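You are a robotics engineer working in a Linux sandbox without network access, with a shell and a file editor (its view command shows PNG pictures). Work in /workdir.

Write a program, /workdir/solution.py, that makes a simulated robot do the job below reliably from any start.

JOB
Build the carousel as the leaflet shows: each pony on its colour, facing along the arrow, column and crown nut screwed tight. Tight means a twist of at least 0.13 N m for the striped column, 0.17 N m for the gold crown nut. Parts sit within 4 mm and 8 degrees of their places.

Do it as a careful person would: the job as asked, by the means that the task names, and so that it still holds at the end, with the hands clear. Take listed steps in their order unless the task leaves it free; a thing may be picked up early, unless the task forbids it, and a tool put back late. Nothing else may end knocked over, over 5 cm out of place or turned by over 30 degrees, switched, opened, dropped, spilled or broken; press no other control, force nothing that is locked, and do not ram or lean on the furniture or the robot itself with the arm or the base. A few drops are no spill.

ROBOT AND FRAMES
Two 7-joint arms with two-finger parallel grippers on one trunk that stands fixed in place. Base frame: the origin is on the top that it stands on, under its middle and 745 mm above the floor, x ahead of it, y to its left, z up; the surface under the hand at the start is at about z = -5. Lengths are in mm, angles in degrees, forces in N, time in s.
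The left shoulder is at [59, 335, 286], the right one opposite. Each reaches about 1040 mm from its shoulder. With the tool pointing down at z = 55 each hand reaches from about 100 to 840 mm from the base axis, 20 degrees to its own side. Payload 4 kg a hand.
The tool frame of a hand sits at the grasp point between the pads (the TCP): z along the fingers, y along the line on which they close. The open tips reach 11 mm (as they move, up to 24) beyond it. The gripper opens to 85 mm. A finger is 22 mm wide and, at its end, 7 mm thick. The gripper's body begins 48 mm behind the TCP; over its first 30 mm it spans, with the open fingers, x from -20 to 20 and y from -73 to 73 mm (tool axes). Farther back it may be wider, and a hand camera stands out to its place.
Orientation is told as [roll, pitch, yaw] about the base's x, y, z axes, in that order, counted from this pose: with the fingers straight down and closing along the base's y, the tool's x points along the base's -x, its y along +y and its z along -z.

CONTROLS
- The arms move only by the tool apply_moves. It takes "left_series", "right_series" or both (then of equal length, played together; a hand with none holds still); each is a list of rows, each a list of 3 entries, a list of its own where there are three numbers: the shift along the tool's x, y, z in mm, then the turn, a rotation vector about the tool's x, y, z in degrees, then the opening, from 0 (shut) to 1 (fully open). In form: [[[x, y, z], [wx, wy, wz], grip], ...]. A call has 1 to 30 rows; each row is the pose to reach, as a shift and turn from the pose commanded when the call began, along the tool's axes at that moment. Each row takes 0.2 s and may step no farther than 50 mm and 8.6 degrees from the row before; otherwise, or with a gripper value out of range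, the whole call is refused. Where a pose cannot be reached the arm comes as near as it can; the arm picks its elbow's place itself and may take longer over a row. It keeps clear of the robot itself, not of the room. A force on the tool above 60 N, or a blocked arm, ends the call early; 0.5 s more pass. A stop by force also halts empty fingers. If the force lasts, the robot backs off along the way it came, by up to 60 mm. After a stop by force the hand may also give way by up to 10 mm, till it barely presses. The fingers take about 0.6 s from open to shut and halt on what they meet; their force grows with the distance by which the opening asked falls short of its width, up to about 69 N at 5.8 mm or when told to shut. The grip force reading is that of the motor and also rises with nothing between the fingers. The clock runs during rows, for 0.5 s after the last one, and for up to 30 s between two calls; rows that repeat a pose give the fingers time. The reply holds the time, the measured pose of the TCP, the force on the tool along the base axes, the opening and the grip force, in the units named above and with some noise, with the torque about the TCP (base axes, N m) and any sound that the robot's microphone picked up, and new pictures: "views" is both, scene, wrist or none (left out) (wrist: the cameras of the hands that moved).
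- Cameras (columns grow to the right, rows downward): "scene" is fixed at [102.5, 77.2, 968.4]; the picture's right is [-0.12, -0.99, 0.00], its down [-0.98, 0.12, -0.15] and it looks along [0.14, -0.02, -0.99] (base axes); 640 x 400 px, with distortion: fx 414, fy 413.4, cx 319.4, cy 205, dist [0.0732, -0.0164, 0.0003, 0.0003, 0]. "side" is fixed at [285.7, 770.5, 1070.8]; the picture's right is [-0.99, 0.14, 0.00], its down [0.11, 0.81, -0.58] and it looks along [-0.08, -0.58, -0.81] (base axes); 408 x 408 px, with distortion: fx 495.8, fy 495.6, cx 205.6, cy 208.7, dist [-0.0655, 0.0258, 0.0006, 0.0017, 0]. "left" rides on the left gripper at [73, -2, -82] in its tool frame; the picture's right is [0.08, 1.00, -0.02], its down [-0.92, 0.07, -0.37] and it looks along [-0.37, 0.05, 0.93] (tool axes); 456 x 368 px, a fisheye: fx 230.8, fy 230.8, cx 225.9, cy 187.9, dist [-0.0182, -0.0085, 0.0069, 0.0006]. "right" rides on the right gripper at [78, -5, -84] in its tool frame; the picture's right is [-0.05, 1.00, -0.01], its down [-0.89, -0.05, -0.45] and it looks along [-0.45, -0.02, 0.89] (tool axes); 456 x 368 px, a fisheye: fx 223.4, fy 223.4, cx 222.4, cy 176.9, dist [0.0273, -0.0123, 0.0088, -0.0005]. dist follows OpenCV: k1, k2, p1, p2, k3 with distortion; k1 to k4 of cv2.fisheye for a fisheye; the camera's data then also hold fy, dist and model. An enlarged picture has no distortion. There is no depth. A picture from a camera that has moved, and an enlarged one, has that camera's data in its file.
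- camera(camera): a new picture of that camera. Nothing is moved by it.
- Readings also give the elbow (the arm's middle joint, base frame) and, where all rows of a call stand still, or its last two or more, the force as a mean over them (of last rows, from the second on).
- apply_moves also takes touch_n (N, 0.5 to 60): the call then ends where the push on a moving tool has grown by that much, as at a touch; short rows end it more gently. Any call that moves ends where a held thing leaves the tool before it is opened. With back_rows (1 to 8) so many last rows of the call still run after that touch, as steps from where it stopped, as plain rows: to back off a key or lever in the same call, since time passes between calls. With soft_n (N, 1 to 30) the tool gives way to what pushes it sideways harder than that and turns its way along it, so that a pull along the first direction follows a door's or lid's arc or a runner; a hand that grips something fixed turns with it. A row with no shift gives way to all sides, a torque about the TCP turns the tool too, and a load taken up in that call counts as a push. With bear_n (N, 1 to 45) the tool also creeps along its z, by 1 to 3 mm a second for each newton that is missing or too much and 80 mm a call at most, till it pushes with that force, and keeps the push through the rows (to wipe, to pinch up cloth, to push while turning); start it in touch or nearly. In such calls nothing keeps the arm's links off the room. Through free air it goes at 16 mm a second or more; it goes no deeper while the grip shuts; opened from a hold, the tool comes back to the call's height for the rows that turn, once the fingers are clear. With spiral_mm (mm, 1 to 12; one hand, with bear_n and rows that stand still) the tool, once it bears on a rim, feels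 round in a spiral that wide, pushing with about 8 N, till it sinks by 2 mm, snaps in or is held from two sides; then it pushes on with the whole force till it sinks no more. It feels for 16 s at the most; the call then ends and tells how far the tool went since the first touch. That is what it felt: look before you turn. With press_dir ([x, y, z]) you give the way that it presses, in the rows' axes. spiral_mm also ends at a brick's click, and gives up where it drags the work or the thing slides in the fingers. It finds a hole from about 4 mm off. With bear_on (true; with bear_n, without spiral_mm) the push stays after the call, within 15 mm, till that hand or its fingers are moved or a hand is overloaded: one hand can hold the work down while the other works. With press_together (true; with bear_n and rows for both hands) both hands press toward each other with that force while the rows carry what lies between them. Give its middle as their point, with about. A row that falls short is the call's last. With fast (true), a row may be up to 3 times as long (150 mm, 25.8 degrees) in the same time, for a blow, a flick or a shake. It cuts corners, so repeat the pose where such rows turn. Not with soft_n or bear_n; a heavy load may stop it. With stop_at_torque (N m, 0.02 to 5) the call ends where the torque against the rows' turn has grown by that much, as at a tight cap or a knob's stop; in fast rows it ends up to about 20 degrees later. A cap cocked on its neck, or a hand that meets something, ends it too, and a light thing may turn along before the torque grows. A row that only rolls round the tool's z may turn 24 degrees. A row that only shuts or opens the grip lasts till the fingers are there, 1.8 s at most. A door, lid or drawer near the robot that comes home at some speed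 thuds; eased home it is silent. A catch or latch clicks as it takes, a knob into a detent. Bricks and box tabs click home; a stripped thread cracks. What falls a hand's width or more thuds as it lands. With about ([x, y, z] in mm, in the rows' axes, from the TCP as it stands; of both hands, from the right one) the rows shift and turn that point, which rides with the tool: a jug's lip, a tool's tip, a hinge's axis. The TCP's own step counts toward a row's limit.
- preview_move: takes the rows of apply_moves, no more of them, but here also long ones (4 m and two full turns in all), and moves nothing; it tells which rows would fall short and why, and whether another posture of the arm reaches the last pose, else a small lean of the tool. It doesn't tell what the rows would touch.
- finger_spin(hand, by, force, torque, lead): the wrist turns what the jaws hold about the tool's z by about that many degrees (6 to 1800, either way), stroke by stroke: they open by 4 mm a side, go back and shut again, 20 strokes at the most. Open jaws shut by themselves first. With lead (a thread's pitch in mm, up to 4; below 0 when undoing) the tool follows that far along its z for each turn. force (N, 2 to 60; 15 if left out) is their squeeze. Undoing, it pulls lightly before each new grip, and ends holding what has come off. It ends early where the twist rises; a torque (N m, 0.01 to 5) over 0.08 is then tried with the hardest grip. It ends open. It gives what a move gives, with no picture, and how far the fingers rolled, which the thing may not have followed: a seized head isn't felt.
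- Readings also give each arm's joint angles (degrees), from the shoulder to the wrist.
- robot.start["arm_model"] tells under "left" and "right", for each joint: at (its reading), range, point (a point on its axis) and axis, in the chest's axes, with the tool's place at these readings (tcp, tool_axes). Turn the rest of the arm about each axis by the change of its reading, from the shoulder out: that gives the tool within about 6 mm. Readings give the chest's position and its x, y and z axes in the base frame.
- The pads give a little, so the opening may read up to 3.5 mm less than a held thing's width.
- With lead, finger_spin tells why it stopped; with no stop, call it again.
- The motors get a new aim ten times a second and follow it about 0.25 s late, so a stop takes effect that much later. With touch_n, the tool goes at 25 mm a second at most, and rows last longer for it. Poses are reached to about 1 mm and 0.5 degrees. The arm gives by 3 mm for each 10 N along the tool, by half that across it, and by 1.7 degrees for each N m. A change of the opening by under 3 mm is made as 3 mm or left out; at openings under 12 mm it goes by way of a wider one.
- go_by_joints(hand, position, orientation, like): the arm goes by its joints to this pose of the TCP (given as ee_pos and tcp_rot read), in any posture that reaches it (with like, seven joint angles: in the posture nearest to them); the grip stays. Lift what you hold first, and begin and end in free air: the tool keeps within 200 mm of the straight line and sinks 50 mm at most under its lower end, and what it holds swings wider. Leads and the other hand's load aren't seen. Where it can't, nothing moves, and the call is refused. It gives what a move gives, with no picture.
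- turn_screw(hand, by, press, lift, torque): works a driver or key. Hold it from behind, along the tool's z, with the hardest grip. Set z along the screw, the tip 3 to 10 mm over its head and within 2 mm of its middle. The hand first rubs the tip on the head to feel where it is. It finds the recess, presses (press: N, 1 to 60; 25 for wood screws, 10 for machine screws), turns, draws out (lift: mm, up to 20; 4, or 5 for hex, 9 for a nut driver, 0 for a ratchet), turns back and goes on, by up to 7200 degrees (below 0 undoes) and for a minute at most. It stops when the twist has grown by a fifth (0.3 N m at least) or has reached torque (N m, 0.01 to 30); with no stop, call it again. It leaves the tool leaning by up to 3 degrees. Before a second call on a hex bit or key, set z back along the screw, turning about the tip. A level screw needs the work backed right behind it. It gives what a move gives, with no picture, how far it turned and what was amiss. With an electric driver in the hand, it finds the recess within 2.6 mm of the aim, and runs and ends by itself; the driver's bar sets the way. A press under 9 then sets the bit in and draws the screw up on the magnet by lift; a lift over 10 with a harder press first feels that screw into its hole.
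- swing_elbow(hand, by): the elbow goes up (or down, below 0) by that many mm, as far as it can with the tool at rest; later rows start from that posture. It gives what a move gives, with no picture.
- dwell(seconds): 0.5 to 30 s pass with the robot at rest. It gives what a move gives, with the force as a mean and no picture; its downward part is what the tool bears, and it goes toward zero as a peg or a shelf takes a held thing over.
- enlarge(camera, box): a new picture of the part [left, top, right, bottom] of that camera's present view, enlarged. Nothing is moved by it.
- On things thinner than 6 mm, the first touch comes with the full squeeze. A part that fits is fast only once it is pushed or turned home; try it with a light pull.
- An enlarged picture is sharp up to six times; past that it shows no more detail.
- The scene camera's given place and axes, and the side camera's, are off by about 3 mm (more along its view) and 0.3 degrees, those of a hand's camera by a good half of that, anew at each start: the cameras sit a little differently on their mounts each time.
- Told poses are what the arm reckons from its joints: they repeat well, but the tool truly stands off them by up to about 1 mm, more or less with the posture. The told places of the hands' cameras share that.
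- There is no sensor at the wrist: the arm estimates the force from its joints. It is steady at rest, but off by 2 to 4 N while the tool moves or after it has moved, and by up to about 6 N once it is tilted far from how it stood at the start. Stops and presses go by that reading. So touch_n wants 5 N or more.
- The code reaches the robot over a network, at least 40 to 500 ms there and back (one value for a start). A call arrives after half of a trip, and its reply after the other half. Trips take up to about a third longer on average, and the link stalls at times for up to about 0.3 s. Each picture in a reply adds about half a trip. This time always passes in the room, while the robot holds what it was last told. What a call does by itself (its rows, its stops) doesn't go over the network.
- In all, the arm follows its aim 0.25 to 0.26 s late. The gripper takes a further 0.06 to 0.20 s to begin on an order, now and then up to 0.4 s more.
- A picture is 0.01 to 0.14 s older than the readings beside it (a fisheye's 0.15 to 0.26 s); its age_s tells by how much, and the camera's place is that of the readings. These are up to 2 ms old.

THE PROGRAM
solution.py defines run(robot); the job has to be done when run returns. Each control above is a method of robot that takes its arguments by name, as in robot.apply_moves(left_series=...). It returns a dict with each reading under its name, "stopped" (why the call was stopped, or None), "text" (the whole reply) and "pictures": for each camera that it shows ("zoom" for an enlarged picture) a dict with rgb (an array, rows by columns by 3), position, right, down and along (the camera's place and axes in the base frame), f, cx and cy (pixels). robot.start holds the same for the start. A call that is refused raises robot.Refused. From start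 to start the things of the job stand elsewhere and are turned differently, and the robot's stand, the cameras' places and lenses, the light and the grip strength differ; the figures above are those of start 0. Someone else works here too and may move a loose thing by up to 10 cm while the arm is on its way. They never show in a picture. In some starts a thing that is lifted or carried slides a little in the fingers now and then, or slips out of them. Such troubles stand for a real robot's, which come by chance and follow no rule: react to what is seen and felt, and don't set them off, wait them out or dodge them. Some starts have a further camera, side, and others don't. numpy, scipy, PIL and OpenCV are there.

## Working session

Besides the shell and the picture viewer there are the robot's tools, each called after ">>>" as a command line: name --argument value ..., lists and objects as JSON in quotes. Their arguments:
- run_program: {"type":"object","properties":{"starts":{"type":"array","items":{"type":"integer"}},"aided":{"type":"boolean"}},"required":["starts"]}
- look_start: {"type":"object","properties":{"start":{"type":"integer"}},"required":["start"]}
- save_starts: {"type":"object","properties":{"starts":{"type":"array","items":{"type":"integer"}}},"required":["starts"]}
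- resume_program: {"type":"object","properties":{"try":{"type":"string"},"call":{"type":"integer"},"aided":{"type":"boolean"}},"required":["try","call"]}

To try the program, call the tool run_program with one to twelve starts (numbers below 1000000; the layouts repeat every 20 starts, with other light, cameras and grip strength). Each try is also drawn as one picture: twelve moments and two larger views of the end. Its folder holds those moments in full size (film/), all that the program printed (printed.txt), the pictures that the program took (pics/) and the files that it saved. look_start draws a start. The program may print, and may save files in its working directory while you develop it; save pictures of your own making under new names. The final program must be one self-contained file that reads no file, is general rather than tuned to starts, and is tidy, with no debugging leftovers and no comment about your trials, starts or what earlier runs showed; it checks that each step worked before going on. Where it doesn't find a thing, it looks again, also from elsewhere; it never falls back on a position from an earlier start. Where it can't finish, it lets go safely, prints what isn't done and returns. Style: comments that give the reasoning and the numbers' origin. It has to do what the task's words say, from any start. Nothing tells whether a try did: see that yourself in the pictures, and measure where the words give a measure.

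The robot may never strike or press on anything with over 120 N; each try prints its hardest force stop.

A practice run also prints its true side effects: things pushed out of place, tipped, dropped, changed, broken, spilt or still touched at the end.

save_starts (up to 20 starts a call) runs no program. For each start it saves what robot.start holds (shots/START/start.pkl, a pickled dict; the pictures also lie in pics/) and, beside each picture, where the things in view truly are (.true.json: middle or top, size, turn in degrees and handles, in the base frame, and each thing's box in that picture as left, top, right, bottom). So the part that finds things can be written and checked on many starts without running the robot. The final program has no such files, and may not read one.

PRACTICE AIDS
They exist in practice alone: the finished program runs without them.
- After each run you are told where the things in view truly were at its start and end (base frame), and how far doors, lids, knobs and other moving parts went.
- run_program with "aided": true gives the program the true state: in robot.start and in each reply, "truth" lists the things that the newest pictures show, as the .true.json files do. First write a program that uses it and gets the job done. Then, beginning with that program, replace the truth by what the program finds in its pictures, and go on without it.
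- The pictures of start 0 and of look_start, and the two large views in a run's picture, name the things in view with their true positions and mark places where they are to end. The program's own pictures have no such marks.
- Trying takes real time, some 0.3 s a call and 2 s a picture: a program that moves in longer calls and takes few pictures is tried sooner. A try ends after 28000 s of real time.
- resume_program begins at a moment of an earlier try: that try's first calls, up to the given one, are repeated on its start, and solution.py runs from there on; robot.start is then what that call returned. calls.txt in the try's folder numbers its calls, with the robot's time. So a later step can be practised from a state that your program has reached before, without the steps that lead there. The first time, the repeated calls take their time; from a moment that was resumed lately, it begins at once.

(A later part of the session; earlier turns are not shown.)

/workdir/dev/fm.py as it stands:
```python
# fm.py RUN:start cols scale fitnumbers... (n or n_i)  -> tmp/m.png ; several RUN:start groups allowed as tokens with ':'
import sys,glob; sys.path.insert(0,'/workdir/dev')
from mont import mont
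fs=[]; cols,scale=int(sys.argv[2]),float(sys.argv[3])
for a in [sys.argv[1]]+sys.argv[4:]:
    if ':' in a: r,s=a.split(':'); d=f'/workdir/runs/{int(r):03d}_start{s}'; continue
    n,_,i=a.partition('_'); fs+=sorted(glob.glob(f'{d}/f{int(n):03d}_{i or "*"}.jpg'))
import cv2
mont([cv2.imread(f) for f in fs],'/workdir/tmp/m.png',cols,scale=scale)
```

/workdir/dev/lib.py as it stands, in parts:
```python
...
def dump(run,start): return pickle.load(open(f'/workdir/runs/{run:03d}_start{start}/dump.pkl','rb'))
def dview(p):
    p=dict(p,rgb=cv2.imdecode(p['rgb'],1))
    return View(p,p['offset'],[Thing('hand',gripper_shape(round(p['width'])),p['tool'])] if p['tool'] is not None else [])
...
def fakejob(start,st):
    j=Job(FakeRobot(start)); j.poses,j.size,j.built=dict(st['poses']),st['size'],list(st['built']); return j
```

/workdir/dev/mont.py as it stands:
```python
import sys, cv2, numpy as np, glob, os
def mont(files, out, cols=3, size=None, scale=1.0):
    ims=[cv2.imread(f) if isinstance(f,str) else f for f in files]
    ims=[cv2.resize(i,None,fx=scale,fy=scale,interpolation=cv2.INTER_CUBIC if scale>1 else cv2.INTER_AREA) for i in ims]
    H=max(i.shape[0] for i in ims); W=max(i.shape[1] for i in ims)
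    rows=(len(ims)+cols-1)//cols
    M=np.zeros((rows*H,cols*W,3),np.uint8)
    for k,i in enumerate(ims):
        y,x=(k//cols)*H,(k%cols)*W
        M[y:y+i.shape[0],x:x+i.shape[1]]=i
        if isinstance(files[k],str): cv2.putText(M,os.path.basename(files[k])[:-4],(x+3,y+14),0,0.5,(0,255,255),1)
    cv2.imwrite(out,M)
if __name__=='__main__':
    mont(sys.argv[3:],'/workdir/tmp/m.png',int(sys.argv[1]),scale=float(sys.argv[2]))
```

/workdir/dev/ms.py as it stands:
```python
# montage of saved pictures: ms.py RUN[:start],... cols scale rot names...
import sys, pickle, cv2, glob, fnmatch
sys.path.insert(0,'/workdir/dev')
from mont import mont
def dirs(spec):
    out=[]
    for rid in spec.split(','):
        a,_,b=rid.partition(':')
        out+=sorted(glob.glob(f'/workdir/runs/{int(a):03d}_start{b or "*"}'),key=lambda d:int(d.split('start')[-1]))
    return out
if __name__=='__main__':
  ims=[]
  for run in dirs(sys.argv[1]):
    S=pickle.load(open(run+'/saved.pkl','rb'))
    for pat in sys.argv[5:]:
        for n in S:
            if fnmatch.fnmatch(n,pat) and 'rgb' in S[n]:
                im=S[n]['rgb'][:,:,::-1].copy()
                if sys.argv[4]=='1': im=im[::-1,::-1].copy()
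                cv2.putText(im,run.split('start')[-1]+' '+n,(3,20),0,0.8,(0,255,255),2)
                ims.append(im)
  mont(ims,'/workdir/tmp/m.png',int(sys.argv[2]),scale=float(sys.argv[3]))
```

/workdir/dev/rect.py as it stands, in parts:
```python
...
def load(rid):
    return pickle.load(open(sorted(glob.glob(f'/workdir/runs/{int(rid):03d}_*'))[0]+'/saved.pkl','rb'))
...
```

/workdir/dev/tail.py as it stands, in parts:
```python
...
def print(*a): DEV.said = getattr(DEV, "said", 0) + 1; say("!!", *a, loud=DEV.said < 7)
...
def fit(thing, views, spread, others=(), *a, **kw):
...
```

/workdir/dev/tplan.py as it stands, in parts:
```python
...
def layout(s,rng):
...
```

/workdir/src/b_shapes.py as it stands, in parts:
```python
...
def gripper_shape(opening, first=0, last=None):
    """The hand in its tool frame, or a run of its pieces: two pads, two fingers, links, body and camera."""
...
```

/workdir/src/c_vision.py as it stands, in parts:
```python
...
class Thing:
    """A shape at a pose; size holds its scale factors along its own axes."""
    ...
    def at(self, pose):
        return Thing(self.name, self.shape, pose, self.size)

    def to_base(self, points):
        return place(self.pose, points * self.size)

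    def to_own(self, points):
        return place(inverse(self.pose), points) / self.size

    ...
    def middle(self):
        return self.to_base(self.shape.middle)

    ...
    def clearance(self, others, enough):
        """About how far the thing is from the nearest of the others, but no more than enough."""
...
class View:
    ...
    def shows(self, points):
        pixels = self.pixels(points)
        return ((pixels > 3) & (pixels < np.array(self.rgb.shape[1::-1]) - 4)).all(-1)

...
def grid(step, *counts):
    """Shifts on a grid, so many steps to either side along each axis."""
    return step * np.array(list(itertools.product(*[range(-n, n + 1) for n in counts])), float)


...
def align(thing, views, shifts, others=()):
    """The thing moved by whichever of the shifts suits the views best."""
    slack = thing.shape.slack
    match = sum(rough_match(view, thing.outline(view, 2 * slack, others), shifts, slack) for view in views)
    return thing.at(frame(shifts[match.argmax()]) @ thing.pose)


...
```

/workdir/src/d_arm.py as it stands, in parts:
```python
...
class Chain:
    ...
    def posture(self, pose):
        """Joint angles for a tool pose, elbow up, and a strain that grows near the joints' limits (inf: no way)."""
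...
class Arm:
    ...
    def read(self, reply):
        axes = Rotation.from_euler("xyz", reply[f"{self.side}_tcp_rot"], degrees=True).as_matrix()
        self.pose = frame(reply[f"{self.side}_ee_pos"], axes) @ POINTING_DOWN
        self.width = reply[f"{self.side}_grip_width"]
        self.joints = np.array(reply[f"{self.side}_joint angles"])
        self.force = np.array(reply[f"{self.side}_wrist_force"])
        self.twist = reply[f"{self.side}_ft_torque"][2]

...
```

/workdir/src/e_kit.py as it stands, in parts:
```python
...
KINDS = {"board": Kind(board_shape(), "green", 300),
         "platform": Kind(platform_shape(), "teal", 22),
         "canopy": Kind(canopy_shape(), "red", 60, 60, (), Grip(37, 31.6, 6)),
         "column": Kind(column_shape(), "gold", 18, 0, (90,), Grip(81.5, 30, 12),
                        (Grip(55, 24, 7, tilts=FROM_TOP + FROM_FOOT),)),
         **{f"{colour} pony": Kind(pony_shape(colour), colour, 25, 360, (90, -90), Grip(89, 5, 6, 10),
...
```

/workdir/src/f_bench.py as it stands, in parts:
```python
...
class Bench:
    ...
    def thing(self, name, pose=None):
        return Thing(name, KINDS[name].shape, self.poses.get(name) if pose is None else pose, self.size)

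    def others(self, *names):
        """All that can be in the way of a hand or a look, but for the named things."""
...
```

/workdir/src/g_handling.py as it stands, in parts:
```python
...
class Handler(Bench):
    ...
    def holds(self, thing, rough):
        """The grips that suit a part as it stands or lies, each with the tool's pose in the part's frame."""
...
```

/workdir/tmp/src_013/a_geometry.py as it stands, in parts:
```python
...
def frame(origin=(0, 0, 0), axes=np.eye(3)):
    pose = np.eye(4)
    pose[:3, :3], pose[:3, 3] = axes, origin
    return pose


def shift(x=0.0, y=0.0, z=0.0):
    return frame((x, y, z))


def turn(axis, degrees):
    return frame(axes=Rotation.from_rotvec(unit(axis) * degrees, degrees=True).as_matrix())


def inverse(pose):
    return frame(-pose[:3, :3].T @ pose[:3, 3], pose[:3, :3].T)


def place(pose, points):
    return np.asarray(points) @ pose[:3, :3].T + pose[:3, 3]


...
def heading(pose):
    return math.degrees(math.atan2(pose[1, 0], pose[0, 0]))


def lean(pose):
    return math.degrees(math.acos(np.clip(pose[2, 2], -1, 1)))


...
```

```bash
cd /workdir && cat dev/tplan.py dev/ed.py dev/build.py; grep -n "^def " dev/lib.py; sed -n '/^def fakejob/,$p' dev/lib.py; for s in 1 4 7 11 12 13 15; do echo "S$s"; awk '/advance pennant/{c++} c>=1' runs/016_start$s/log.txt | grep -E "plan ->|aim pennant" | sed 's/  */ /g; s/\[ /[/g; s/ \]/]/g; s/moved.*lean/lean/' | cut -c1-140 | head -2; done
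```

```text
exec(open('/workdir/dev/lib.py').read())
KEY = {"nut": "crown nut", "board": "work board", "platform": "carousel platform", "column": "striped column", "canopy": "striped canopy", "pennant": "blue pennant"}
def layout(s,rng):
    T={}
    for f in glob.glob(f'/workdir/shots/{s}/pics/*.true.json'):
        for t in json.load(open(f))['things']: T[t['name']]=t
    g=lambda n: next((t for k,t in T.items() if KEY.get(n,n.replace(' pony',' carousel pony')) in k),None)
    j=Job(FakeRobot(s)); sx=g('board')['size'][0]/660; j.size=np.array([sx,sx,g('column')['size'][2]/130]); j.parked=set(j.arms)
    zb=g('column')['centre'][2]-65*j.size[2]
    j.poses['board']=upright([*g('board')['centre'][:2],zb],g('board')['yaw'])
    for n in PARTS:
        t=g(n)
        if t is None: continue
        R=upright((0,0,0),t['yaw'])
        if t['tilt']>30: R=upright((0,0,0),rng.uniform(0,360))@turn(X,min(t['tilt'],115)*rng.choice([-1,1]))
        th=j.thing(n,R); P=frame(t['centre']-th.middle)@R
        if t['tilt']>30:
            b=j.thing('board').to_own(np.array(t['centre'])); fl=zb-(0 if abs(b[0])<330 and abs(b[1])<140 else 5.7)
            P[2,3]+=fl-j.thing(n,P).to_base(th.shape.corners)[:,2].min()
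        j.poses[n]=P
    return j
def ptxt(p): return f"{p[:3,3].round()} y{heading(p):.0f} l{180-lean(p):.0f}"
if __name__=='__main__':
  rng=np.random.default_rng(int(sys.argv[1]))
  for s in eval(sys.argv[2]):
    j=layout(s,rng); out=[]
    for n in SEATS:
        for k in range(4):
            if n not in j.poses: break
            th=j.thing(n); t0=time.time(); c=th.to_base(th.shape.corners)
            try: j.vantage(th.middle,165+np.ptp(c[:,2])/2,(-60,60),c[::5],n)
            except Setback: out.append('NOLOOK')
            t1=time.time()
            off=inverse(j.goal(SEATS[n]))@th.pose
            p=j.choose(th,off); t2=time.time()
            if p is None: out.append(f'{n[:3]}:NOPLAN({t2-t1:.0f}s)'); break
            g=j.goal(p.seat)
            out.append(f'{n[:3]}:{p.arm.side[0]}{180-lean(th.pose@p.hold):.0f}>{p.seat.base[:2]}{"_" if lean(g)>30 else ""}'+(f'({t2-t1:.0f}s)' if t2-t1>2.5 else '')+(f'h{p.grip.height}' if n=='pennant' else ''))
            j.poses[n]=g@turn(Z,p.seat.sweep*(n=='pennant'))
            if p.seat.base!='board' and (n!='pennant' or abs(wrap(heading(j.poses[n])-heading(j.goal(SEATS[n]))))<7): break
        j.poses[n]=j.goal(SEATS[n])@shift(z=-THREAD*(n in TIGHT)); j.built.append(n)
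    print(s,' '.join(out),flush=True)
def sub(f,a,b):
    f='/workdir/'+f if '/' in f else __import__('glob').glob(f'/workdir/src/{f}*')[0]
    s=open(f).read(); assert s.count(a)==1,(f,s.count(a),a); open(f,'w').write(s.replace(a,b))

def cut(f,a,b,new):
    """replace from a up to (not including) b"""
    import glob
    f=glob.glob(f'/workdir/src/{f}*')[0]; s=open(f).read(); i=s.index(a); j=s.index(b,i); open(f,'w').write(s[:i]+new+s[j:])
# build.py [final] [stop=NAME] [tries=N] [resume=RUNDIR:CALL] [extra=FILE]
import sys,glob,pickle,zlib,base64
o=dict(a.partition('=')[::2] for a in sys.argv[1:])
s=''.join(open(f).read() for f in sorted(glob.glob('/workdir/src/*.py')))
if 'final' not in o:
    res=None
    if 'resume' in o:
        d,c=o['resume'].split(':'); S=pickle.load(open(f'/workdir/runs/{d}/dump.pkl','rb'))['states']
        res=base64.b64encode(zlib.compress(pickle.dumps((S[int(c)],S['start'])))).decode()
    s+=f"\nSTOP_AT={o.get('stop')!r}; MAX_TRIES={o.get('tries',99)}; RESUME={res!r}\n"+open('/workdir/dev/tail.py').read()
    if 'extra' in o: s+=open(o['extra']).read()
compile(s,'solution.py','exec'); open('/workdir/solution.py','w').write(s); print(len(s.splitlines()),'lines')
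8:def data(spec='9,10'):
10:def TR(S,key):
14:def sizes(S):
17:def mkview(p,off=(0,0,0)):
20:def overlay(view,things,text='',k=2,others=(),gain=1.0,spacing=1.0):
30:def truepose(S,key,shape):
34:def dump(run,start): return pickle.load(open(f'/workdir/runs/{run:03d}_start{start}/dump.pkl','rb'))
35:def dview(p):
41:def fakejob(start,st):
def fakejob(start,st):
    j=Job(FakeRobot(start)); j.poses,j.size,j.built=dict(st['poses']),st['size'],list(st['built']); return j
S1
[1727 2573.1] plan -> left h53 tool [269.7 293.8 27.7] yaw -105.7 lean 144.0 to nut tool [344. 31.8 228.6] yaw -103.9 lean 135.0 cpu 46
[1741 2599.9] fit#119 aim pennant m=0.67 lean 1.0 | err [-0.6 -0.6 -0.9] yaw 0 tilt 0 age 0
S4
[1468 2017.8] plan -> right h53 tool [364.5 100.8 30.] yaw -159.5 lean 162.1 to nut tool [287.6 -120.2 227.3] yaw 133.7 lean 110.0 cpu 49
[1484 2049.2] fit#116 aim pennant m=0.66 lean 4.4 | err [-0.6 -0.3 1.1] yaw 0 tilt 5 age 0
S7
[537 830.1] plan -> left h53 tool [242.7 254.4 29.9] yaw 26.6 lean 147.5 to nut tool [308.2 -36.2 224.1] yaw -117.9 lean 125.0 cpu 40
[550 859.4] fit#105 aim pennant m=0.41 lean 1.3 | err [0.3 -0.2 0.3] yaw -2 tilt 1 age 0
S11
[555 874.3] plan -> left h22 tool [260.7 409.6 17.6] yaw -52.8 lean 143.5 to nut tool [268. 108.4 184.5] yaw -103.7 lean 135.0 cpu 40
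[570 906.7] fit#103 aim pennant m=0.55 lean 0.9 | err [-0.2 -1.4 -3.1] yaw -1 tilt 1 age 0
S12
[616 1001.0] plan -> None
[616 1001.0] plan -> None
S13
[597 860.0] plan -> None
[597 860.0] plan -> None
S15
[546 1028.8] plan -> left h22 tool [448.3 250.7 20.7] yaw 152.0 lean 163.5 to nut tool [332.6 33. 177.6] yaw -138.2 lean 110.0 cpu 58
[562 1074.4] fit#124 aim pennant m=0.67 lean 1.3 | err [-1. -0.7 -0.8] yaw 1 tilt 0 age 0
```

```bash
cd /workdir && cat > tmp/q1.py <<'E'
__name__='x'
exec(open('/workdir/dev/tplan.py').read())
rng=np.random.default_rng(0)
for s in range(20):
    j=layout(s,rng); b=j.thing('board')
    f=lambda n: (b.to_own(j.thing(n).middle)[:2].round().astype(int).tolist(), j.thing(n).middle[:2].round().astype(int).tolist(), round(lean(j.poses[n]))) if n in j.poses else None
    print(s, 'board',b.pose[:2,3].round(), round(heading(b.pose)), 'pen',f('pennant'),'nut',f('nut'), 'can', f('canopy')[0])
E
python3 tmp/q1.py; for s in 12 13 5; do echo "S$s"; awk '/advance pennant/{c++} c>=1' runs/016_start$s/log.txt | grep -E "plan -> [lr]|measure pennant m|!!" | sed 's/  */ /g; s/\[ /[/g; s/ \]/]/g; s/moved \[[^]]*\]//' | cut -c1-150 | head -6; done
```

```text
0 board [312.  77.] -80 pen ([-172, 38], [320, 253], 87) nut ([223, -153], [200, -169], 0) can [231, 50]
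1 board [354.  15.] -79 pen ([-331, -15], [282, 314], 81) nut ([86, -131], [250, -86], 90) can [230, 42]
2 board [336.   2.] -81 pen ([-356, -21], [264, 330], 81) nut ([106, -202], [164, -126], 90) can [209, 70]
3 board [287.  14.] -86 pen ([-331, 9], [273, 333], 81) nut ([226, -116], [191, -211], 90) can [185, 42]
4 board [ 288. -106.] -98 pen ([-231, 74], [389, 103], 87) nut ([130, -163], [116, -207], 113) can [229, 42]
5 board [317. -65.] -87 pen ([-125, 150], [454, 62], 87) nut ([49, -208], [120, -122], 88) can [194, 38]
6 board [314. -39.] -100 pen ([-207, 123], [469, 141], 90) nut ([258, -131], [143, -267], 90) can [241, 41]
7 board [317. -53.] -76 pen ([-325, -31], [210, 251], 87) nut ([15, -184], [144, -111], 87) can [211, 31]
8 board [328.   9.] -76 pen ([-165, 65], [350, 179], 87) nut ([295, -88], [314, -289], 90) can [195, 40]
9 board [309.  70.] -78 pen ([-131, 103], [379, 212], 87) nut ([64, -130], [201, -15], 90) can [239, 39]
10 board [332. 101.] -78 pen ([-326, 16], [280, 421], 87) nut ([175, -129], [243, -96], 90) can [216, 51]
11 board [283.  93.] -82 pen ([-347, 39], [274, 417], 81) nut ([315, -12], [313, -198], 87) can [220, 81]
12 board [325. -75.] -93 pen ([-288, 141], [480, 204], 90) nut ([134, -247], [73, -195], 87) can [201, 51]
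13 board [303. -43.] -60 pen ([-251, 109], [272, 228], 87) nut ([326, -49], [423, -348], 90) can [223, 36]
14 board [353. -23.] -82 pen ([-307, 117], [424, 287], 90) nut ([44, -201], [166, -92], 88) can [228, 83]
15 board [331.  18.] -96 pen ([-255, 99], [448, 246], 87) nut ([161, -247], [85, -108], 89) can [234, 38]
16 board [297. -26.] -94 pen ([-272, 105], [419, 235], 87) nut ([218, -111], [173, -233], 90) can [193, 76]
17 board [332. -33.] -98 pen ([-344, 10], [390, 306], 87) nut ([161, -136], [175, -174], 90) can [174, 32]
18 board [273. -26.] -89 pen ([-252, -17], [252, 220], 87) nut ([85, -241], [39, -113], 89) can [185, 48]
19 board [243. -53.] -81 pen ([-292, 142], [333, 243], 98) nut ([25, -158], [98, -100], 87) can [211, 26]
S12
[616 1001.0] fit#129 measure pennant m=0.81  [450.3 228.2 9.9] yaw 55.4 lean 100.4 | err [-0. -0.5 -0.3] yaw 0 tilt 99 age 0
[616 1001.0] plan -> left h9 tool [461.5 219.7 29.8] yaw -37.0 lean 175.4 to board tool [412.7 -212.1 37.] yaw -69.9 lean 175.4 cpu 69
[647 1061.0] fit#135 measure pennant m=0.73  [405.8 -197. 4.3] yaw 19.3 lean 87.3 | err [-0.8 -0. 0.3] yaw -1 tilt 87 age 0
[647 1061.0] plan -> right h53 tool [426.1 -253.9 28.4] yaw -70.4 lean 147.7 to nut tool [298.2 -55.1 228.2] yaw -58.7 lean 125.0 cpu 70
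[677 1110.6] fit#147 measure pennant m=0.65  [307.8 -72.6 166.4] yaw 23.9 lean 2.8 | err [-0.5 -0.6 0.6] yaw -0 tilt 2 age 0
[677 1110.6] plan -> right h53 tool [309.9 -69.6 241.1] yaw 54.0 lean 177.2 to nut tool [307.8 -71.7 241.9] yaw 53.9 lean 180.0 cpu 71
S13
[597 860.0] fit#104 measure pennant m=0.70  [285.1 240.8 5.6] yaw -72.2 lean 86.8 | err [-1.7 -1. -1.8] yaw 1 tilt 87 age 0
[597 860.0] plan -> right h53 tool [228.5 222.3 30.7] yaw 18.1 lean 173.2 to board tool [300.9 161. 34.] yaw -71.4 lean 173.2 cpu 42
[626 918.1] fit#110 measure pennant m=0.78  [320.9 104. 8.5] yaw -162.0 lean 88.0 | err [0.1 0.8 0.1] yaw -0 tilt 87 age 0
[626 918.1] plan -> right h53 tool [303.5 157. 32.7] yaw 108.2 lean 162.0 to nut tool [301.1 -64.7 228.2] yaw 143.3 lean 110.0 cpu 43
[659 978.2] fit#118 measure pennant m=0.47  [284.8 -51.4 171.9] yaw -135.4 lean 3.1 | err [-1.1 -0.5 0.2] yaw -0 tilt 2 age 0
[659 978.2] fit#119 measure pennant m=0.01  [307.1 -206.8 -0.6] yaw 63.1 lean 85.2 | err [8.9 -122.4 -199.8] yaw -162 tilt 2 age 0
S5
[578 909.7] fit#104 measure pennant m=0.13  [465.3 33.3 -4.4] yaw -148.6 lean 86.3 | err [-15.8 28.6 0.5] yaw 0 tilt 87 age 0
[578 909.7] fit#105 measure pennant m=0.74  [481.4 5. -5.3] yaw -149.3 lean 86.9 | err [0.3 0.5 -1.2] yaw -0 tilt 87 age 0
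[578 909.7] !! no hand gets at the pennant
[590 933.9] fit#109 measure pennant m=0.77  [481.3 4.9 -5.2] yaw -149.5 lean 87.4 | err [0.4 0.5 -1.] yaw -1 tilt 87 age 0
[590 933.9] !! no hand gets at the pennant
[602 957.4] fit#113 measure pennant m=0.75  [481.2 4.8 -5.] yaw -149.4 lean 86.8 | err [0.1 0.3 -1.2] yaw -0 tilt 87 age 0
```

View /workdir/runs/016_start5/film.png

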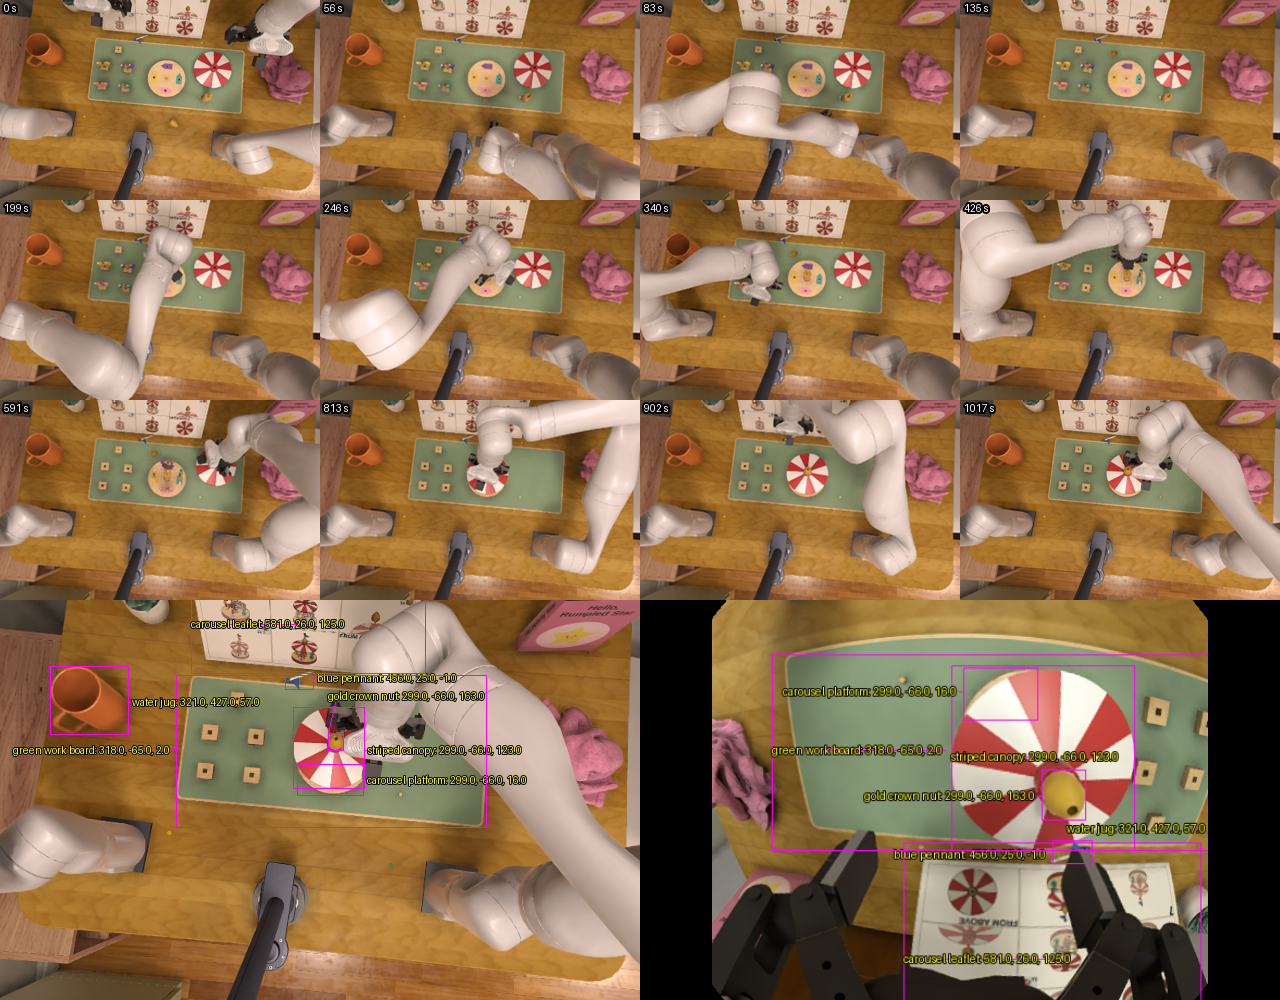

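```bash
cd /workdir && cat > dev/why.py <<'E'
exec(open('/workdir/dev/lib.py').read())
import collections
def why(j,name):
    th=j.thing(name); b=j.thing('board')
    print('ends on board',b.to_own(th.to_base(np.array([[0,0,0],[0,0,th.shape.high[2]],[th.shape.high[0],0,39]]))).round(), 'world', th.middle.round())
    H=j.holds(th,True); print(len(H),'holds')
    C=collections.Counter()
    for grip,hold in H:
        P=th.pose@hold; ps=[shift(z=r)@P for r in (1,20,45,80)]; r=[]
        if all(max(a.chain.posture(p)[1] for p in ps[::3])==math.inf for a in j.arms): r.append('ik')
        op=round(grip.width+grip.gape)
        for o in j.others(name):
            for nm,sh,l in (('body',gripper_shape(op,4),3),('fing',gripper_shape(op,0,4),.5)):
                if min(Thing('h',sh,p).clearance([o],15) for p in ps)<=l: r.append(nm+':'+(o.name if len(o.shape.pieces)>5 or o.name!='board' else 'surr'))
        C[(grip.height,tuple(r))]+=1
    for k,v in sorted(C.items(),key=lambda e:(len(e[0][1]),e[0][0]))[:14]: print(k,v)
if __name__=='__main__':
    run,s,name=int(sys.argv[1]),int(sys.argv[2]),sys.argv[3]
    S=dump(run,s)['states']; ks=[k for k in S if k!='start']; k=int(sys.argv[4]) if len(sys.argv)>4 else ks[-1]
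    j=fakejob(s%20,S[k]); j.wary=False; why(j,name)
E
python3 dev/why.py 16 5 pennant; python3 dev/why.py 16 6 column;  python3 dev/why.py 16 19 column; python3 dev/fm.py 16:5 2 0.7 105
```

```text
ends on board [[ -66.  174.   -4.]
 [-123.  144.   -1.]
 [ -90.  128.    1.]] world [456.  25.  -2.]
72 holds
(22, ('fing:surr',)) 4
(53, ('fing:board',)) 5
(4, ('body:surr', 'fing:surr')) 13
(9, ('body:surr', 'fing:surr')) 8
(22, ('body:board', 'fing:surr')) 1
(22, ('body:surr', 'fing:surr')) 8
(53, ('fing:board', 'body:surr')) 28
(4, ('body:board', 'body:surr', 'fing:surr')) 1
(22, ('body:board', 'body:surr', 'fing:surr')) 1
(53, ('body:board', 'fing:board', 'body:surr')) 3
ends on board [[-114. -144.   12.]
 [ -97.   -9.   13.]
 [-124. -101.   12.]] world [258.  77.  14.]
22 holds
(55, ('fing:purple pony',)) 2
(55, ('body:purple pony', 'fing:purple pony')) 14
(55, ('body:teal pony', 'body:purple pony', 'fing:purple pony')) 2
(55, ('body:platform', 'body:teal pony', 'body:purple pony', 'fing:purple pony')) 3
(55, ('body:board', 'body:platform', 'body:teal pony', 'body:purple pony', 'fing:purple pony', 'body:surr')) 1
ends on board [[114. -28.  13.]
 [127. 106.  14.]
 [103.  14.  15.]] world [ 298. -161.   17.]
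22 holds
(55, ('fing:canopy',)) 16
(55, ('fing:canopy', 'body:surr')) 2
(55, ('body:platform', 'fing:canopy')) 2
(55, ('body:canopy', 'fing:canopy', 'body:surr')) 2
```

View /workdir/tmp/m.png

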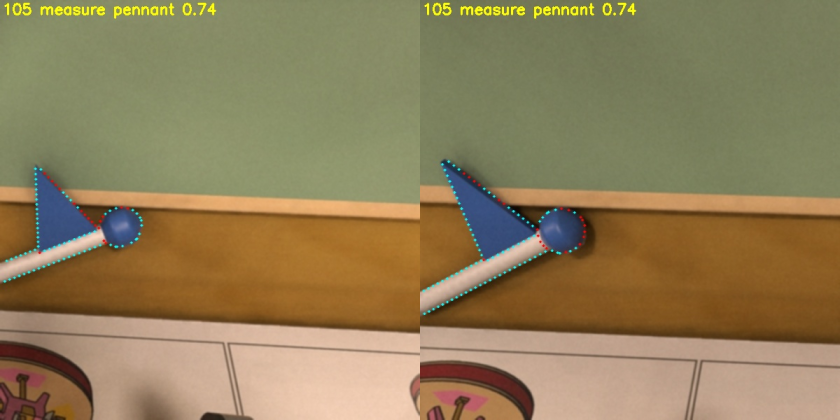

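```bash
cd /workdir && for f in runs/01[3-6]_start*/log.txt; do grep -E "left the tool|slipped|heard thud" $f | sed "s|^|$(basename $(dirname $f)) |; s/  */ /g" | cut -c1-110; done; echo; for f in runs/01[3-6]_start*/log.txt; do grep -E "aim (column|[a-z]+ pony|canopy|nut) m" $f | awk -v f=$(basename $(dirname $f)) '{for(i=1;i<=NF;i++) if($i=="tilt" && $(i+1)>2 && $(i+1)!=22&& $(i+1)!=21&& $(i+1)!=23) print f, $0}' | sed 's/  */ /g; s/moved.*lean/lean/' | cut -c1-130 | awk 'NR%2==1'; done; cat runs/016_start5/printed.txt | head -5; python3 - <<'E'
import json,glob
for s in (0,5,12,19):
    for t in json.load(open(f'/workdir/shots/{s}/pics/'+sorted(__import__('os').path.basename(p) for p in glob.glob(f'/workdir/shots/{s}/pics/*scene*.true.json'))[0]))['things']:
        if 'leaflet' in t['name'] or 'board' in t['name']: print(s,{k:t[k] for k in t if k not in('box',)})
E
```

```text
013_start0 [ 217 394.1] !! the pink pony slipped out of the fingers
013_start2 [ 443 817.4] EXTRA heard thud
013_start3 [ 627 946.8] stopped: stopped (right hand): the held thing left the tool; the commanded pose is now
013_start3 [ 627 946.8] EXTRA stopped (right hand) the held thing left the tool; the commanded pose is now the
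013_start3 [ 629 949.2] !! the canopy slipped out of the fingers
016_start15 [ 291 551.0] stopped: stopped in row 5 (left hand): the held thing left the tool; the commanded po
016_start15 [ 293 554.3] !! the pink pony slipped out of the fingers
016_start3 [ 505 844.4] stopped: stopped (right hand): the held thing left the tool; the commanded pose is now
016_start3 [ 505 844.4] EXTRA heard thud
016_start3 [ 505 844.4] EXTRA stopped (right hand) the held thing left the tool; the commanded pose is now the
016_start3 [ 536 897.2] stopped: stopped (left hand): the held thing left the tool; the commanded pose is now 
016_start3 [ 536 897.2] EXTRA heard thud
016_start3 [ 536 897.2] EXTRA stopped (left hand) the held thing left the tool; the commanded pose is now the 

013_start0 [ 38 69.2] fit#11 aim column m=0.77 lean 4.2 | err [-0.9 0.3 -1.3] yaw 179 tilt 4 age 0
013_start1 [ 38 68.3] fit#11 aim nut m=0.60 lean 89.2 | err [ 0.8 0.3 -0.3] yaw -38 tilt 90 age 0
013_start1 [ 66 126.6] fit#17 aim nut m=0.75 lean 2.9 | err [ 0.6 -0.2 -0.2] yaw -86 tilt 3 age 0
013_start3 [ 43 93.5] fit#11 aim nut m=0.66 lean 90.4 | err [-0. -0.6 0.2] yaw 33 tilt 90 age 0
013_start3 [ 46 95.7] fit#13 aim nut m=0.67 lean 94.4 | err [ 0.2 -1. 0.3] yaw 33 tilt 94 age 0
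013_start3 [ 595 897.6] fit#107 aim canopy m=0.89 lean 4.3 | err [0.2 0.1 0.7] yaw -60 tilt 4 age 0
013_start5 [ 38 81.2] fit#13 aim nut m=0.78 lean 87.8 | err [-0.2 0.9 -0.7] yaw -88 tilt 87 age 0
013_start5 [ 41 83.4] fit#15 aim nut m=0.73 lean 85.0 | err [ 0.3 0.3 -0.1] yaw -87 tilt 84 age 0
013_start5 [ 81 151.9] fit#27 aim nut m=0.45 lean 106.7 | err [-2.1 -2.4 -4.8] yaw 176 tilt 112 age 0
013_start5 [ 84 154.1] fit#29 aim nut m=0.57 lean 106.8 | err [-1.1 0.1 -1.2] yaw 177 tilt 112 age 0
016_start12 [ 137 253.8] fit#27 aim nut m=0.71 lean 86.6 | err [ 0.5 -1.1 1. ] yaw -81 tilt 87 age 0
016_start13 [ 38 70.2] fit#11 aim nut m=0.50 lean 90.2 | err [ 0.5 0.3 -1.4] yaw -97 tilt 87 age 0
016_start15 [ 433 855.1] fit#109 aim nut m=0.68 lean 3.2 | err [ 1.9 0.2 -1.9] yaw 114 tilt 4 age 0
016_start3 [ 46 102.3] fit#11 aim nut m=0.59 lean 17.5 | err [-0.4 0.1 0.3] yaw -91 tilt 18 age 0
016_start4 [ 44 107.5] fit#11 aim nut m=0.62 lean 24.2 | err [-0.3 0.2 2.6] yaw -86 tilt 24 age 0
016_start5 [ 41 100.1] fit#13 aim nut m=0.55 lean 27.8 | err [-0.4 0.4 -0.5] yaw -90 tilt 27 age 0
016_start6 [ 62 114.2] fit#17 aim nut m=0.54 lean 19.3 | err [ 0.9 0.2 -2.7] yaw -87 tilt 19 age 0
016_start6 [ 96 171.1] fit#28 aim column m=0.14 lean 0.8 | err [-1.7 -4.1 5. ] yaw 8 tilt 15 age 0
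[ 578  909.7] !! no hand gets at the pennant
[ 590  933.9] !! no hand gets at the pennant
[ 602  957.4] !! no hand gets at the pennant
[ 614  981.0] !! no hand gets at the pennant
[ 626 1004.6] !! no hand gets at the pennant
0 {'name': 'carousel leaflet', 'centre': [575.0, 138.0, 127.0], 'size': [420.0, 193.0, 265.0], 'yaw': -78.0, 'tilt': 0, 'foot_top_z': [-5.0, 260.0]}
0 {'name': 'green work board', 'centre': [312.0, 77.0, 4.0], 'size': [659.0, 280.0, 19.0], 'yaw': -80.0, 'tilt': 0, 'foot_top_z': [-5.0, 14.0]}
5 {'name': 'carousel leaflet', 'centre': [581.0, 26.0, 125.0], 'size': [420.0, 193.0, 265.0], 'yaw': -87.0, 'tilt': 0, 'foot_top_z': [-8.0, 258.0]}
5 {'name': 'green work board', 'centre': [317.0, -65.0, 2.0], 'size': [633.0, 269.0, 19.0], 'yaw': -87.0, 'tilt': 0, 'foot_top_z': [-8.0, 12.0]}
12 {'name': 'carousel leaflet', 'centre': [585.0, -163.0, 128.0], 'size': [420.0, 193.0, 265.0], 'yaw': -92.0, 'tilt': 0, 'foot_top_z': [-5.0, 260.0]}
12 {'name': 'green work board', 'centre': [325.0, -75.0, 5.0], 'size': [656.0, 278.0, 20.0], 'yaw': -93.0, 'tilt': 0, 'foot_top_z': [-5.0, 15.0]}
19 {'name': 'carousel leaflet', 'centre': [509.0, 8.0, 131.0], 'size': [420.0, 193.0, 265.0], 'yaw': -82.0, 'tilt': 0, 'foot_top_z': [-1.0, 264.0]}
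19 {'name': 'green work board', 'centre': [243.0, -53.0, 8.0], 'size': [629.0, 267.0, 19.0], 'yaw': -81.0, 'tilt': 0, 'foot_top_z': [-2.0, 17.0]}
```

```bash
cd /workdir && cat > tmp/q2.py <<'E'
import re,glob,numpy as np
np.set_printoptions(precision=2,suppress=True,linewidth=200)
alld=[]
for f in sorted(glob.glob('runs/016_start*/log.txt')):
    cur=None;S=[]
    for l in open(f):
        if re.search(r'\] +screw $',l): cur=[];S.append(cur)
        m=re.search(r'bear_n (\d+) (-?\d+) \[(.*?)\] \[(.*?)\] q7 (\S+) T (\S+)',l)
        if m and cur is not None: cur.append((int(m[1]),int(m[2]),float(m[6]),eval(m[3])[2]))
    for c in S:
        c=np.array(c)
        if len(c)<20 or len(c)>200: continue
        big=c[c[:,1]>=8]; med=np.median(big[:,2]); d=big[:-2,2]-med; alld.append(d)
        print(f[9:-8],len(c),'sd %.3f max %.2f ac %.2f'%(d.std(),d.max(),np.corrcoef(d[1:],d[:-1])[0,1]),'n1',int((c[:,1]==1).sum()),'end',' '.join(('*' if x[1]>1 else '')+'%.0f'%(100*(x[2]-med)) for x in c[-14:]))
d=np.concatenate(alld);print(len(d),[(t,(d>t).mean().round(4),(d<-t).mean().round(4)) for t in (.1,.15,.2,.25)])
E
python3 tmp/q2.py
```

```text
start1 143 sd 0.052 max 0.14 ac 0.31 n1 48 end *0 *-2 *-9 *1 *-2 *-6 *0 *2 *5 *14 6 2 -1 4
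start1 128 sd 0.052 max 0.15 ac 0.17 n1 32 end *2 *-1 *-8 *-8 *-2 *-5 *-5 *-2 *2 *-2 *5 *-4 *4 *6
start1 82 sd 0.081 max 0.08 ac 0.17 n1 72 end 2 1 1 -1 -1 3 8 8 9 10 4 29 41 45
start1 72 sd 0.046 max 0.08 ac 0.00 n1 16 end 20 15 16 19 15 8 16 6 2 *20 22 26 28 22
start11 115 sd 0.089 max 0.19 ac 0.00 n1 56 end 9 10 15 5 22 21 12 15 31 18 24 20 25 25
start11 83 sd 0.062 max 0.16 ac 0.15 n1 16 end 3 1 -3 *-6 *9 *39 23 26 24 20 23 21 31 20
start12 54 sd 0.071 max 0.17 ac -0.06 n1 20 end 8 4 *-2 *-8 *-0 *5 *-2 *6 *8 *16 16 16 10 43
start12 49 sd 0.088 max 0.17 ac 0.05 n1 12 end *-14 *-5 *3 *8 *-1 *19 15 17 21 30 44 45 36 41
start13 100 sd 0.076 max 0.13 ac 0.21 n1 12 end *-2 *7 *0 *4 *10 *-3 *-1 *10 *8 *44 33 33 26 24
start13 111 sd 0.073 max 0.15 ac -0.11 n1 24 end *0 *6 *-11 *-19 *9 *-12 *-3 *-9 *-3 *31 45 27 35 18
start15 63 sd 0.062 max 0.15 ac -0.17 n1 12 end 8 13 5 *2 *3 *-2 *-4 *6 *10 *37 30 41 41 37
start15 68 sd 0.059 max 0.12 ac -0.09 n1 16 end *-5 *17 17 20 26 18 17 7 11 11 27 24 28 18
start3 49 sd 0.057 max 0.12 ac -0.37 n1 8 end *-3 *0 *5 *0 *0 *-7 *1 *-3 *5 *29 25 28 33 35
start3 60 sd 0.066 max 0.13 ac -0.15 n1 20 end *-6 *-7 *10 7 6 8 2 *-11 *7 *41 51 57 49 46
start4 154 sd 0.076 max 0.24 ac 0.02 n1 68 end *-3 *10 24 -6 3 0 *-2 *3 *-1 *10 -2 7 5 -10
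start4 185 sd 0.097 max 0.21 ac 0.11 n1 132 end *18 25 17 29 18 6 1 6 12 *24 17 15 32 29
start5 80 sd 0.057 max 0.15 ac 0.17 n1 8 end *-3 *1 *2 *-12 *-4 *-1 *0 *8 *5 *28 31 28 21 27
start5 117 sd 0.089 max 0.21 ac -0.03 n1 48 end *-7 *-12 *3 *14 5 1 -8 -10 *-6 *26 30 37 29 49
start7 93 sd 0.076 max 0.19 ac -0.18 n1 48 end 8 12 20 11 12 1 3 13 18 29 17 26 31 25
start7 100 sd 0.089 max 0.14 ac -0.07 n1 52 end 10 26 20 24 12 -0 -0 14 20 18 38 36 22 24
1146 [(0.1, np.float64(0.0759), np.float64(0.0724)), (0.15, np.float64(0.0201), np.float64(0.0201)), (0.2, np.float64(0.0035), np.float64(0.0026)), (0.25, np.float64(0.0), np.float64(0.0))]
```

```bash
cd /workdir && sed -n 35,40p dev/lib.py; cat > dev/tinhand.py <<'E'
exec(open('/workdir/dev/lib.py').read())
KEY = {"nut": "crown nut", "column": "striped column", "canopy": "striped canopy", "pennant": "blue pennant"}
def cases(run,starts):
    for s in starts:
        D=dump(run,s)
        for k,p in D['views'].items():
            if not p['side']: continue
            ld=p['state']['arms'][p['side']][3]
            if not ld: continue
            th=Thing(ld[0],KINDS[ld[0]].shape,p['tool']@ld[1],p['state']['size']); v=dview(p)
            t=next((t for t in p['truth'] or [] if KEY.get(ld[0],ld[0].replace(' pony',' carousel pony')) in t['name']),None)
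            if t and v.shows(th.middle[None])[0] and (ld[0]!='canopy' or np.linalg.norm((th.pose-p['state']['poses']['column'])[:2,3])<50): yield s,k,th,v,p,t
if __name__=='__main__':
  for s,k,th,v,p,t in cases(16,eval(sys.argv[1])):
    T=p['tool']; loc=inverse(th.pose)@T; h=place(loc,[0,0,15])[2]
    about=frame(place(th.pose,h*Z),T[:3,:3]); sh=grid(2,5,0,5)@T[:3,:3].T; t0=time.time()
    f0=fit(th,[v],[1,.3,1,1,6,6],(),about,5)
    F=[fit(align(th.at(about@turn(Y,a)@inverse(about)@th.pose),[v],sh),[v],[1,.3,1,1,3,6],(),about,5) for a in range(-30,31,6)]
    b=max(F,key=lambda e:e[1])
    print(s,k,th.name[:6],'truth tilt',t['tilt'],'first %.2f lean %.0f'%(f0[1],lean(f0[0].pose)),'best %.2f lean %.0f'%(b[1],lean(b[0].pose)),(b[0].middle-t['centre']).round(0),' '.join('%.0f'%(100*f[1]) for f in F),flush=True)
E
python3 dev/tinhand.py "[3,6,7]" & python3 dev/tinhand.py "[12,15]" > tmp/o2; wait; cat tmp/o2
```

```text
def dview(p):
    p=dict(p,rgb=cv2.imdecode(p['rgb'],1))
    return View(p,p['offset'],[Thing('hand',gripper_shape(round(p['width'])),p['tool'])] if p['tool'] is not None else [])
class FakeRobot:
    class Refused(Exception): pass
    def __init__(s,start): s.start=pickle.load(open(f'/workdir/shots/{start%20}/start.pkl','rb'))
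3 46 nut truth tilt 18 first 0.59 lean 17 best 0.50 lean 12 [-2.  4. -6.] 29 32 38 34 38 41 48 50 40 38 32
3 49 nut truth tilt 22 first 0.59 lean 21 best 0.48 lean 16 [-1.  4. -6.] 33 36 36 38 43 39 48 40 34 26 24
3 87 column truth tilt 1 first 0.67 lean 1 best 0.65 lean 1 [-1. -1.  0.] 27 28 24 27 32 65 50 31 30 24 27
3 90 column truth tilt 0 first 0.67 lean 0 best 0.64 lean 0 [ 2. -0. -3.] 27 28 24 26 49 64 49 28 28 24 25
3 195 teal p truth tilt 0 first 0.73 lean 1 best 0.76 lean 1 [ 1. -0. -1.] 21 29 25 39 64 76 39 35 31 18 20
3 231 purple truth tilt 0 first 0.68 lean 1 best 0.66 lean 1 [-1. -0. -0.] 30 35 24 32 66 59 38 32 27 20 14
3 264 pink p truth tilt 0 first 0.68 lean 0 best 0.66 lean 0 [ 1. -0. -1.] 27 26 31 33 66 58 64 39 34 27 19
3 267 pink p truth tilt 0 first 0.70 lean 1 best 0.70 lean 1 [ 1.  1. -1.] 21 27 24 28 64 70 39 39 32 23 18
3 304 yellow truth tilt 0 first 0.70 lean 1 best 0.71 lean 1 [-0. -0. -0.] 41 30 28 32 71 63 37 31 24 26 24
3 343 canopy truth tilt 0 first 0.88 lean 0 best 0.88 lean 0 [-0.  1.  0.] 15 36 36 38 88 87 88 87 31 26 18
3 346 canopy truth tilt 0 first 0.87 lean 0 best 0.87 lean 0 [-0.  1.  1.] 23 38 36 87 87 87 87 87 32 27 15
3 381 nut truth tilt 0 first 0.49 lean 1 best 0.47 lean 1 [-7. -9. -9.] 20 27 28 46 43 47 39 38 39 39 37
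3 495 pennan truth tilt 5 first 0.72 lean 4 best 0.68 lean 4 [-1. -3. -7.] 41 31 24 38 33 68 65 46 37 23 20
3 498 pennan truth tilt 8 first 0.73 lean 1 best 0.67 lean 6 [-0. -4. -5.] 17 15 28 46 67 63 55 38 26 21 12
3 582 pennan truth tilt 86 first 0.62 lean 87 best 0.63 lean 92 [ 0.  1. -4.] 51 53 54 57 63 52 57 53 54 54 52
3 609 pennan truth tilt 0 first 0.66 lean 1 best 0.61 lean 2 [-2.  1. -6.] 34 35 43 38 58 61 43 37 34 36 25
6 62 nut truth tilt 19 first 0.65 lean 18 best 0.53 lean 18 [ 0.  0. -5.] 37 39 41 42 48 49 53 46 43 34 49
6 65 nut truth tilt 22 first 0.48 lean 23 best 0.44 lean 20 [ 1.  0. -8.] 37 39 42 42 37 44 44 37 42 33 32
6 96 column truth tilt 15 first 0.14 lean 2 best 0.24 lean 31 [14. -7. -2.] 24 21 18 19 17 15 15 12 13 12 14
7 41 nut truth tilt 0 first 0.60 lean 1 best 0.54 lean 3 [-2.  2. -9.] 35 39 43 34 37 54 53 45 43 45 42
7 73 column truth tilt 1 first 0.68 lean 1 best 0.66 lean 1 [-0. -1.  0.] 28 18 19 25 31 66 55 59 24 26 24
7 225 teal p truth tilt 0 first 0.65 lean 0 best 0.56 lean 1 [ 0.  2. -6.] 35 31 32 35 42 56 47 32 29 20 16
7 263 purple truth tilt 0 first 0.63 lean 0 best 0.62 lean 1 [-1.  0. -3.] 40 40 41 27 62 61 41 24 26 19 12
7 295 pink p truth tilt 1 first 0.65 lean 0 best 0.64 lean 1 [-1. -0. -2.] 24 30 31 32 50 64 30 26 23 17 13
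7 327 yellow truth tilt 0 first 0.61 lean 0 best 0.57 lean 0 [-0. -1. -4.] 38 36 25 23 27 57 36 30 26 24 18
7 330 yellow truth tilt 0 first 0.62 lean 0 best 0.55 lean 0 [-1. -1. -5.] 38 40 33 30 37 55 52 33 23 23 20
7 367 canopy truth tilt 0 first 0.75 lean 0 best 0.76 lean 0 [-0. -1. -0.] 19 13 27 40 76 75 75 30 33 33 29
7 399 nut truth tilt 1 first 0.44 lean 0 best 0.49 lean 6 [  9.  -5. -11.] 38 40 40 37 48 43 49 48 40 33 40
7 550 pennan truth tilt 1 first 0.43 lean 4 best 0.45 lean 7 [-3. -1.  0.] 27 31 33 41 43 40 45 32 29 28 24
12 137 nut truth tilt 87 first 0.78 lean 87 best 0.55 lean 89 [-3.  1. -5.] 43 38 45 46 43 55 54 43 42 29 38
12 168 nut truth tilt 22 first 0.67 lean 23 best 0.63 lean 22 [ 0. -1. -5.] 28 38 40 46 44 63 62 55 56 50 38
12 171 nut truth tilt 22 first 0.72 lean 21 best 0.69 lean 22 [ 0. -1. -4.] 38 38 42 50 44 69 51 56 59 55 54
12 202 column truth tilt 1 first 0.79 lean 1 best 0.79 lean 1 [ 1. -1.  1.] 26 28 25 31 35 79 59 60 29 25 26
12 308 teal p truth tilt 0 first 0.75 lean 0 best 0.72 lean 1 [-1.  1.  0.] 34 31 31 32 72 67 40 41 29 24 18
12 311 teal p truth tilt 0 first 0.74 lean 0 best 0.65 lean 0 [ 0.  2. -2.] 33 31 28 31 49 65 39 44 32 30 24
12 347 purple truth tilt 0 first 0.68 lean 0 best 0.57 lean 0 [-2.  1. -3.] 31 29 32 31 44 57 41 34 28 30 22
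12 386 pink p truth tilt 0 first 0.71 lean 0 best 0.73 lean 1 [ 0. -0. -0.] 26 24 28 29 73 60 46 35 37 24 18
12 424 yellow truth tilt 0 first 0.73 lean 0 best 0.72 lean 0 [0. 0. 0.] 39 41 36 37 70 72 57 38 32 28 27
12 463 canopy truth tilt 0 first 0.91 lean 0 best 0.91 lean 0 [ 0. -1.  0.] 25 26 45 91 91 91 91 46 38 35 21
12 499 nut truth tilt 1 first 0.61 lean 1 best 0.58 lean 5 [  2.  -5. -11.] 48 44 43 47 47 54 58 56 49 41 45
12 525 nut truth tilt 1 first 0.62 lean 1 best 0.61 lean 13 [  8.  -3. -10.] 44 51 44 47 54 54 56 61 59 54 54
12 631 pennan truth tilt 99 first 0.68 lean 98 best 0.69 lean 93 [-1.  0. -2.] 43 43 44 56 63 64 69 65 53 53 52
12 661 pennan truth tilt 4 first 0.58 lean 4 best 0.61 lean 16 [ 2. -6. -1.] 30 34 36 38 50 50 54 35 61 42 31
12 664 pennan truth tilt 1 first 0.65 lean 1 best 0.57 lean 1 [ 1. -2. -5.] 37 36 37 29 45 57 53 44 50 27 26
15 60 nut truth tilt 22 first 0.62 lean 21 best 0.56 lean 19 [-0. -0. -1.] 42 37 46 43 43 48 56 43 41 34 32
15 108 column truth tilt 0 first 0.73 lean 0 best 0.73 lean 0 [ 2. -0. -0.] 23 17 28 25 55 73 55 53 33 26 26
15 111 column truth tilt 0 first 0.72 lean 0 best 0.69 lean 0 [ 2. -1. -2.] 23 19 24 25 41 69 54 53 30 26 25
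15 228 teal p truth tilt 1 first 0.73 lean 1 best 0.73 lean 1 [-1.  1. -2.] 29 28 23 31 67 73 37 33 35 24 17
15 262 purple truth tilt 0 first 0.68 lean 0 best 0.69 lean 0 [-2. -1. -2.] 23 26 26 31 69 68 43 29 26 19 20
15 318 pink p truth tilt 0 first 0.65 lean 0 best 0.65 lean 0 [-1. -1. -1.] 37 35 32 33 44 65 46 29 27 23 18
15 321 pink p truth tilt 0 first 0.65 lean 0 best 0.65 lean 0 [-1. -0. -1.] 36 38 29 30 37 65 45 33 21 18 17
15 354 yellow truth tilt 0 first 0.74 lean 1 best 0.74 lean 1 [ 0. -2. -2.] 22 29 24 30 73 74 53 33 36 22 23
15 392 canopy truth tilt 0 first 0.83 lean 0 best 0.84 lean 0 [ 1. -1. -0.] 27 30 29 82 83 83 84 84 31 30 21
15 395 canopy truth tilt 0 first 0.84 lean 0 best 0.84 lean 0 [ 1. -0. -0.] 27 30 35 83 83 84 84 84 31 30 26
15 433 nut truth tilt 4 first 0.64 lean 1 best 0.68 lean 3 [ 2.  0. -1.] 44 51 51 44 58 68 60 58 54 51 50
15 436 nut truth tilt 1 first 0.69 lean 1 best 0.64 lean 3 [-0.  0.  1.] 51 54 53 53 64 58 58 52 49 45 46
15 562 pennan truth tilt 0 first 0.68 lean 1 best 0.53 lean 2 [-3. -2. -2.] 29 33 37 44 41 47 53 40 44 34 28
```

```bash
cd /workdir && cat > tmp/q3.py <<'E'
__name__='x'
exec(open('/workdir/dev/tinhand.py').read())
for s,k,th,v,p,t in cases(16,[6]):
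    if th.name=='column':
        print(t, p['tool'].round(2), th.pose.round(2), p['width'])
        print('centre in tool', place(inverse(p['tool']),t['centre']), 'expected', place(inverse(p['tool']),th.middle))
        cv2.imwrite('tmp/m.png',cv2.resize(v.rgb[:,:,::-1].clip(0,255).astype(np.uint8),None,fx=1.2,fy=1.2))
E
python3 tmp/q3.py
```

```text
{'name': 'striped column', 'centre': [296.0, -31.0, 115.0], 'size': [30.0, 30.0, 135.0], 'yaw': -18.0, 'tilt': 15, 'foot_top_z': [46.0, 185.0]} [[ -0.99   0.17  -0.   294.2 ]
 [  0.17   0.99   0.   -34.7 ]
 [  0.01   0.    -1.   149.2 ]
 [  0.     0.     0.     1.  ]] [[  0.99   0.17  -0.   294.64]
 [ -0.17   0.99  -0.   -34.44]
 [  0.     0.     1.    53.01]
 [  0.     0.     0.     1.  ]] 27.5
centre in tool [-1.33  3.83 34.21] expected [-0.43  0.   28.75]
```

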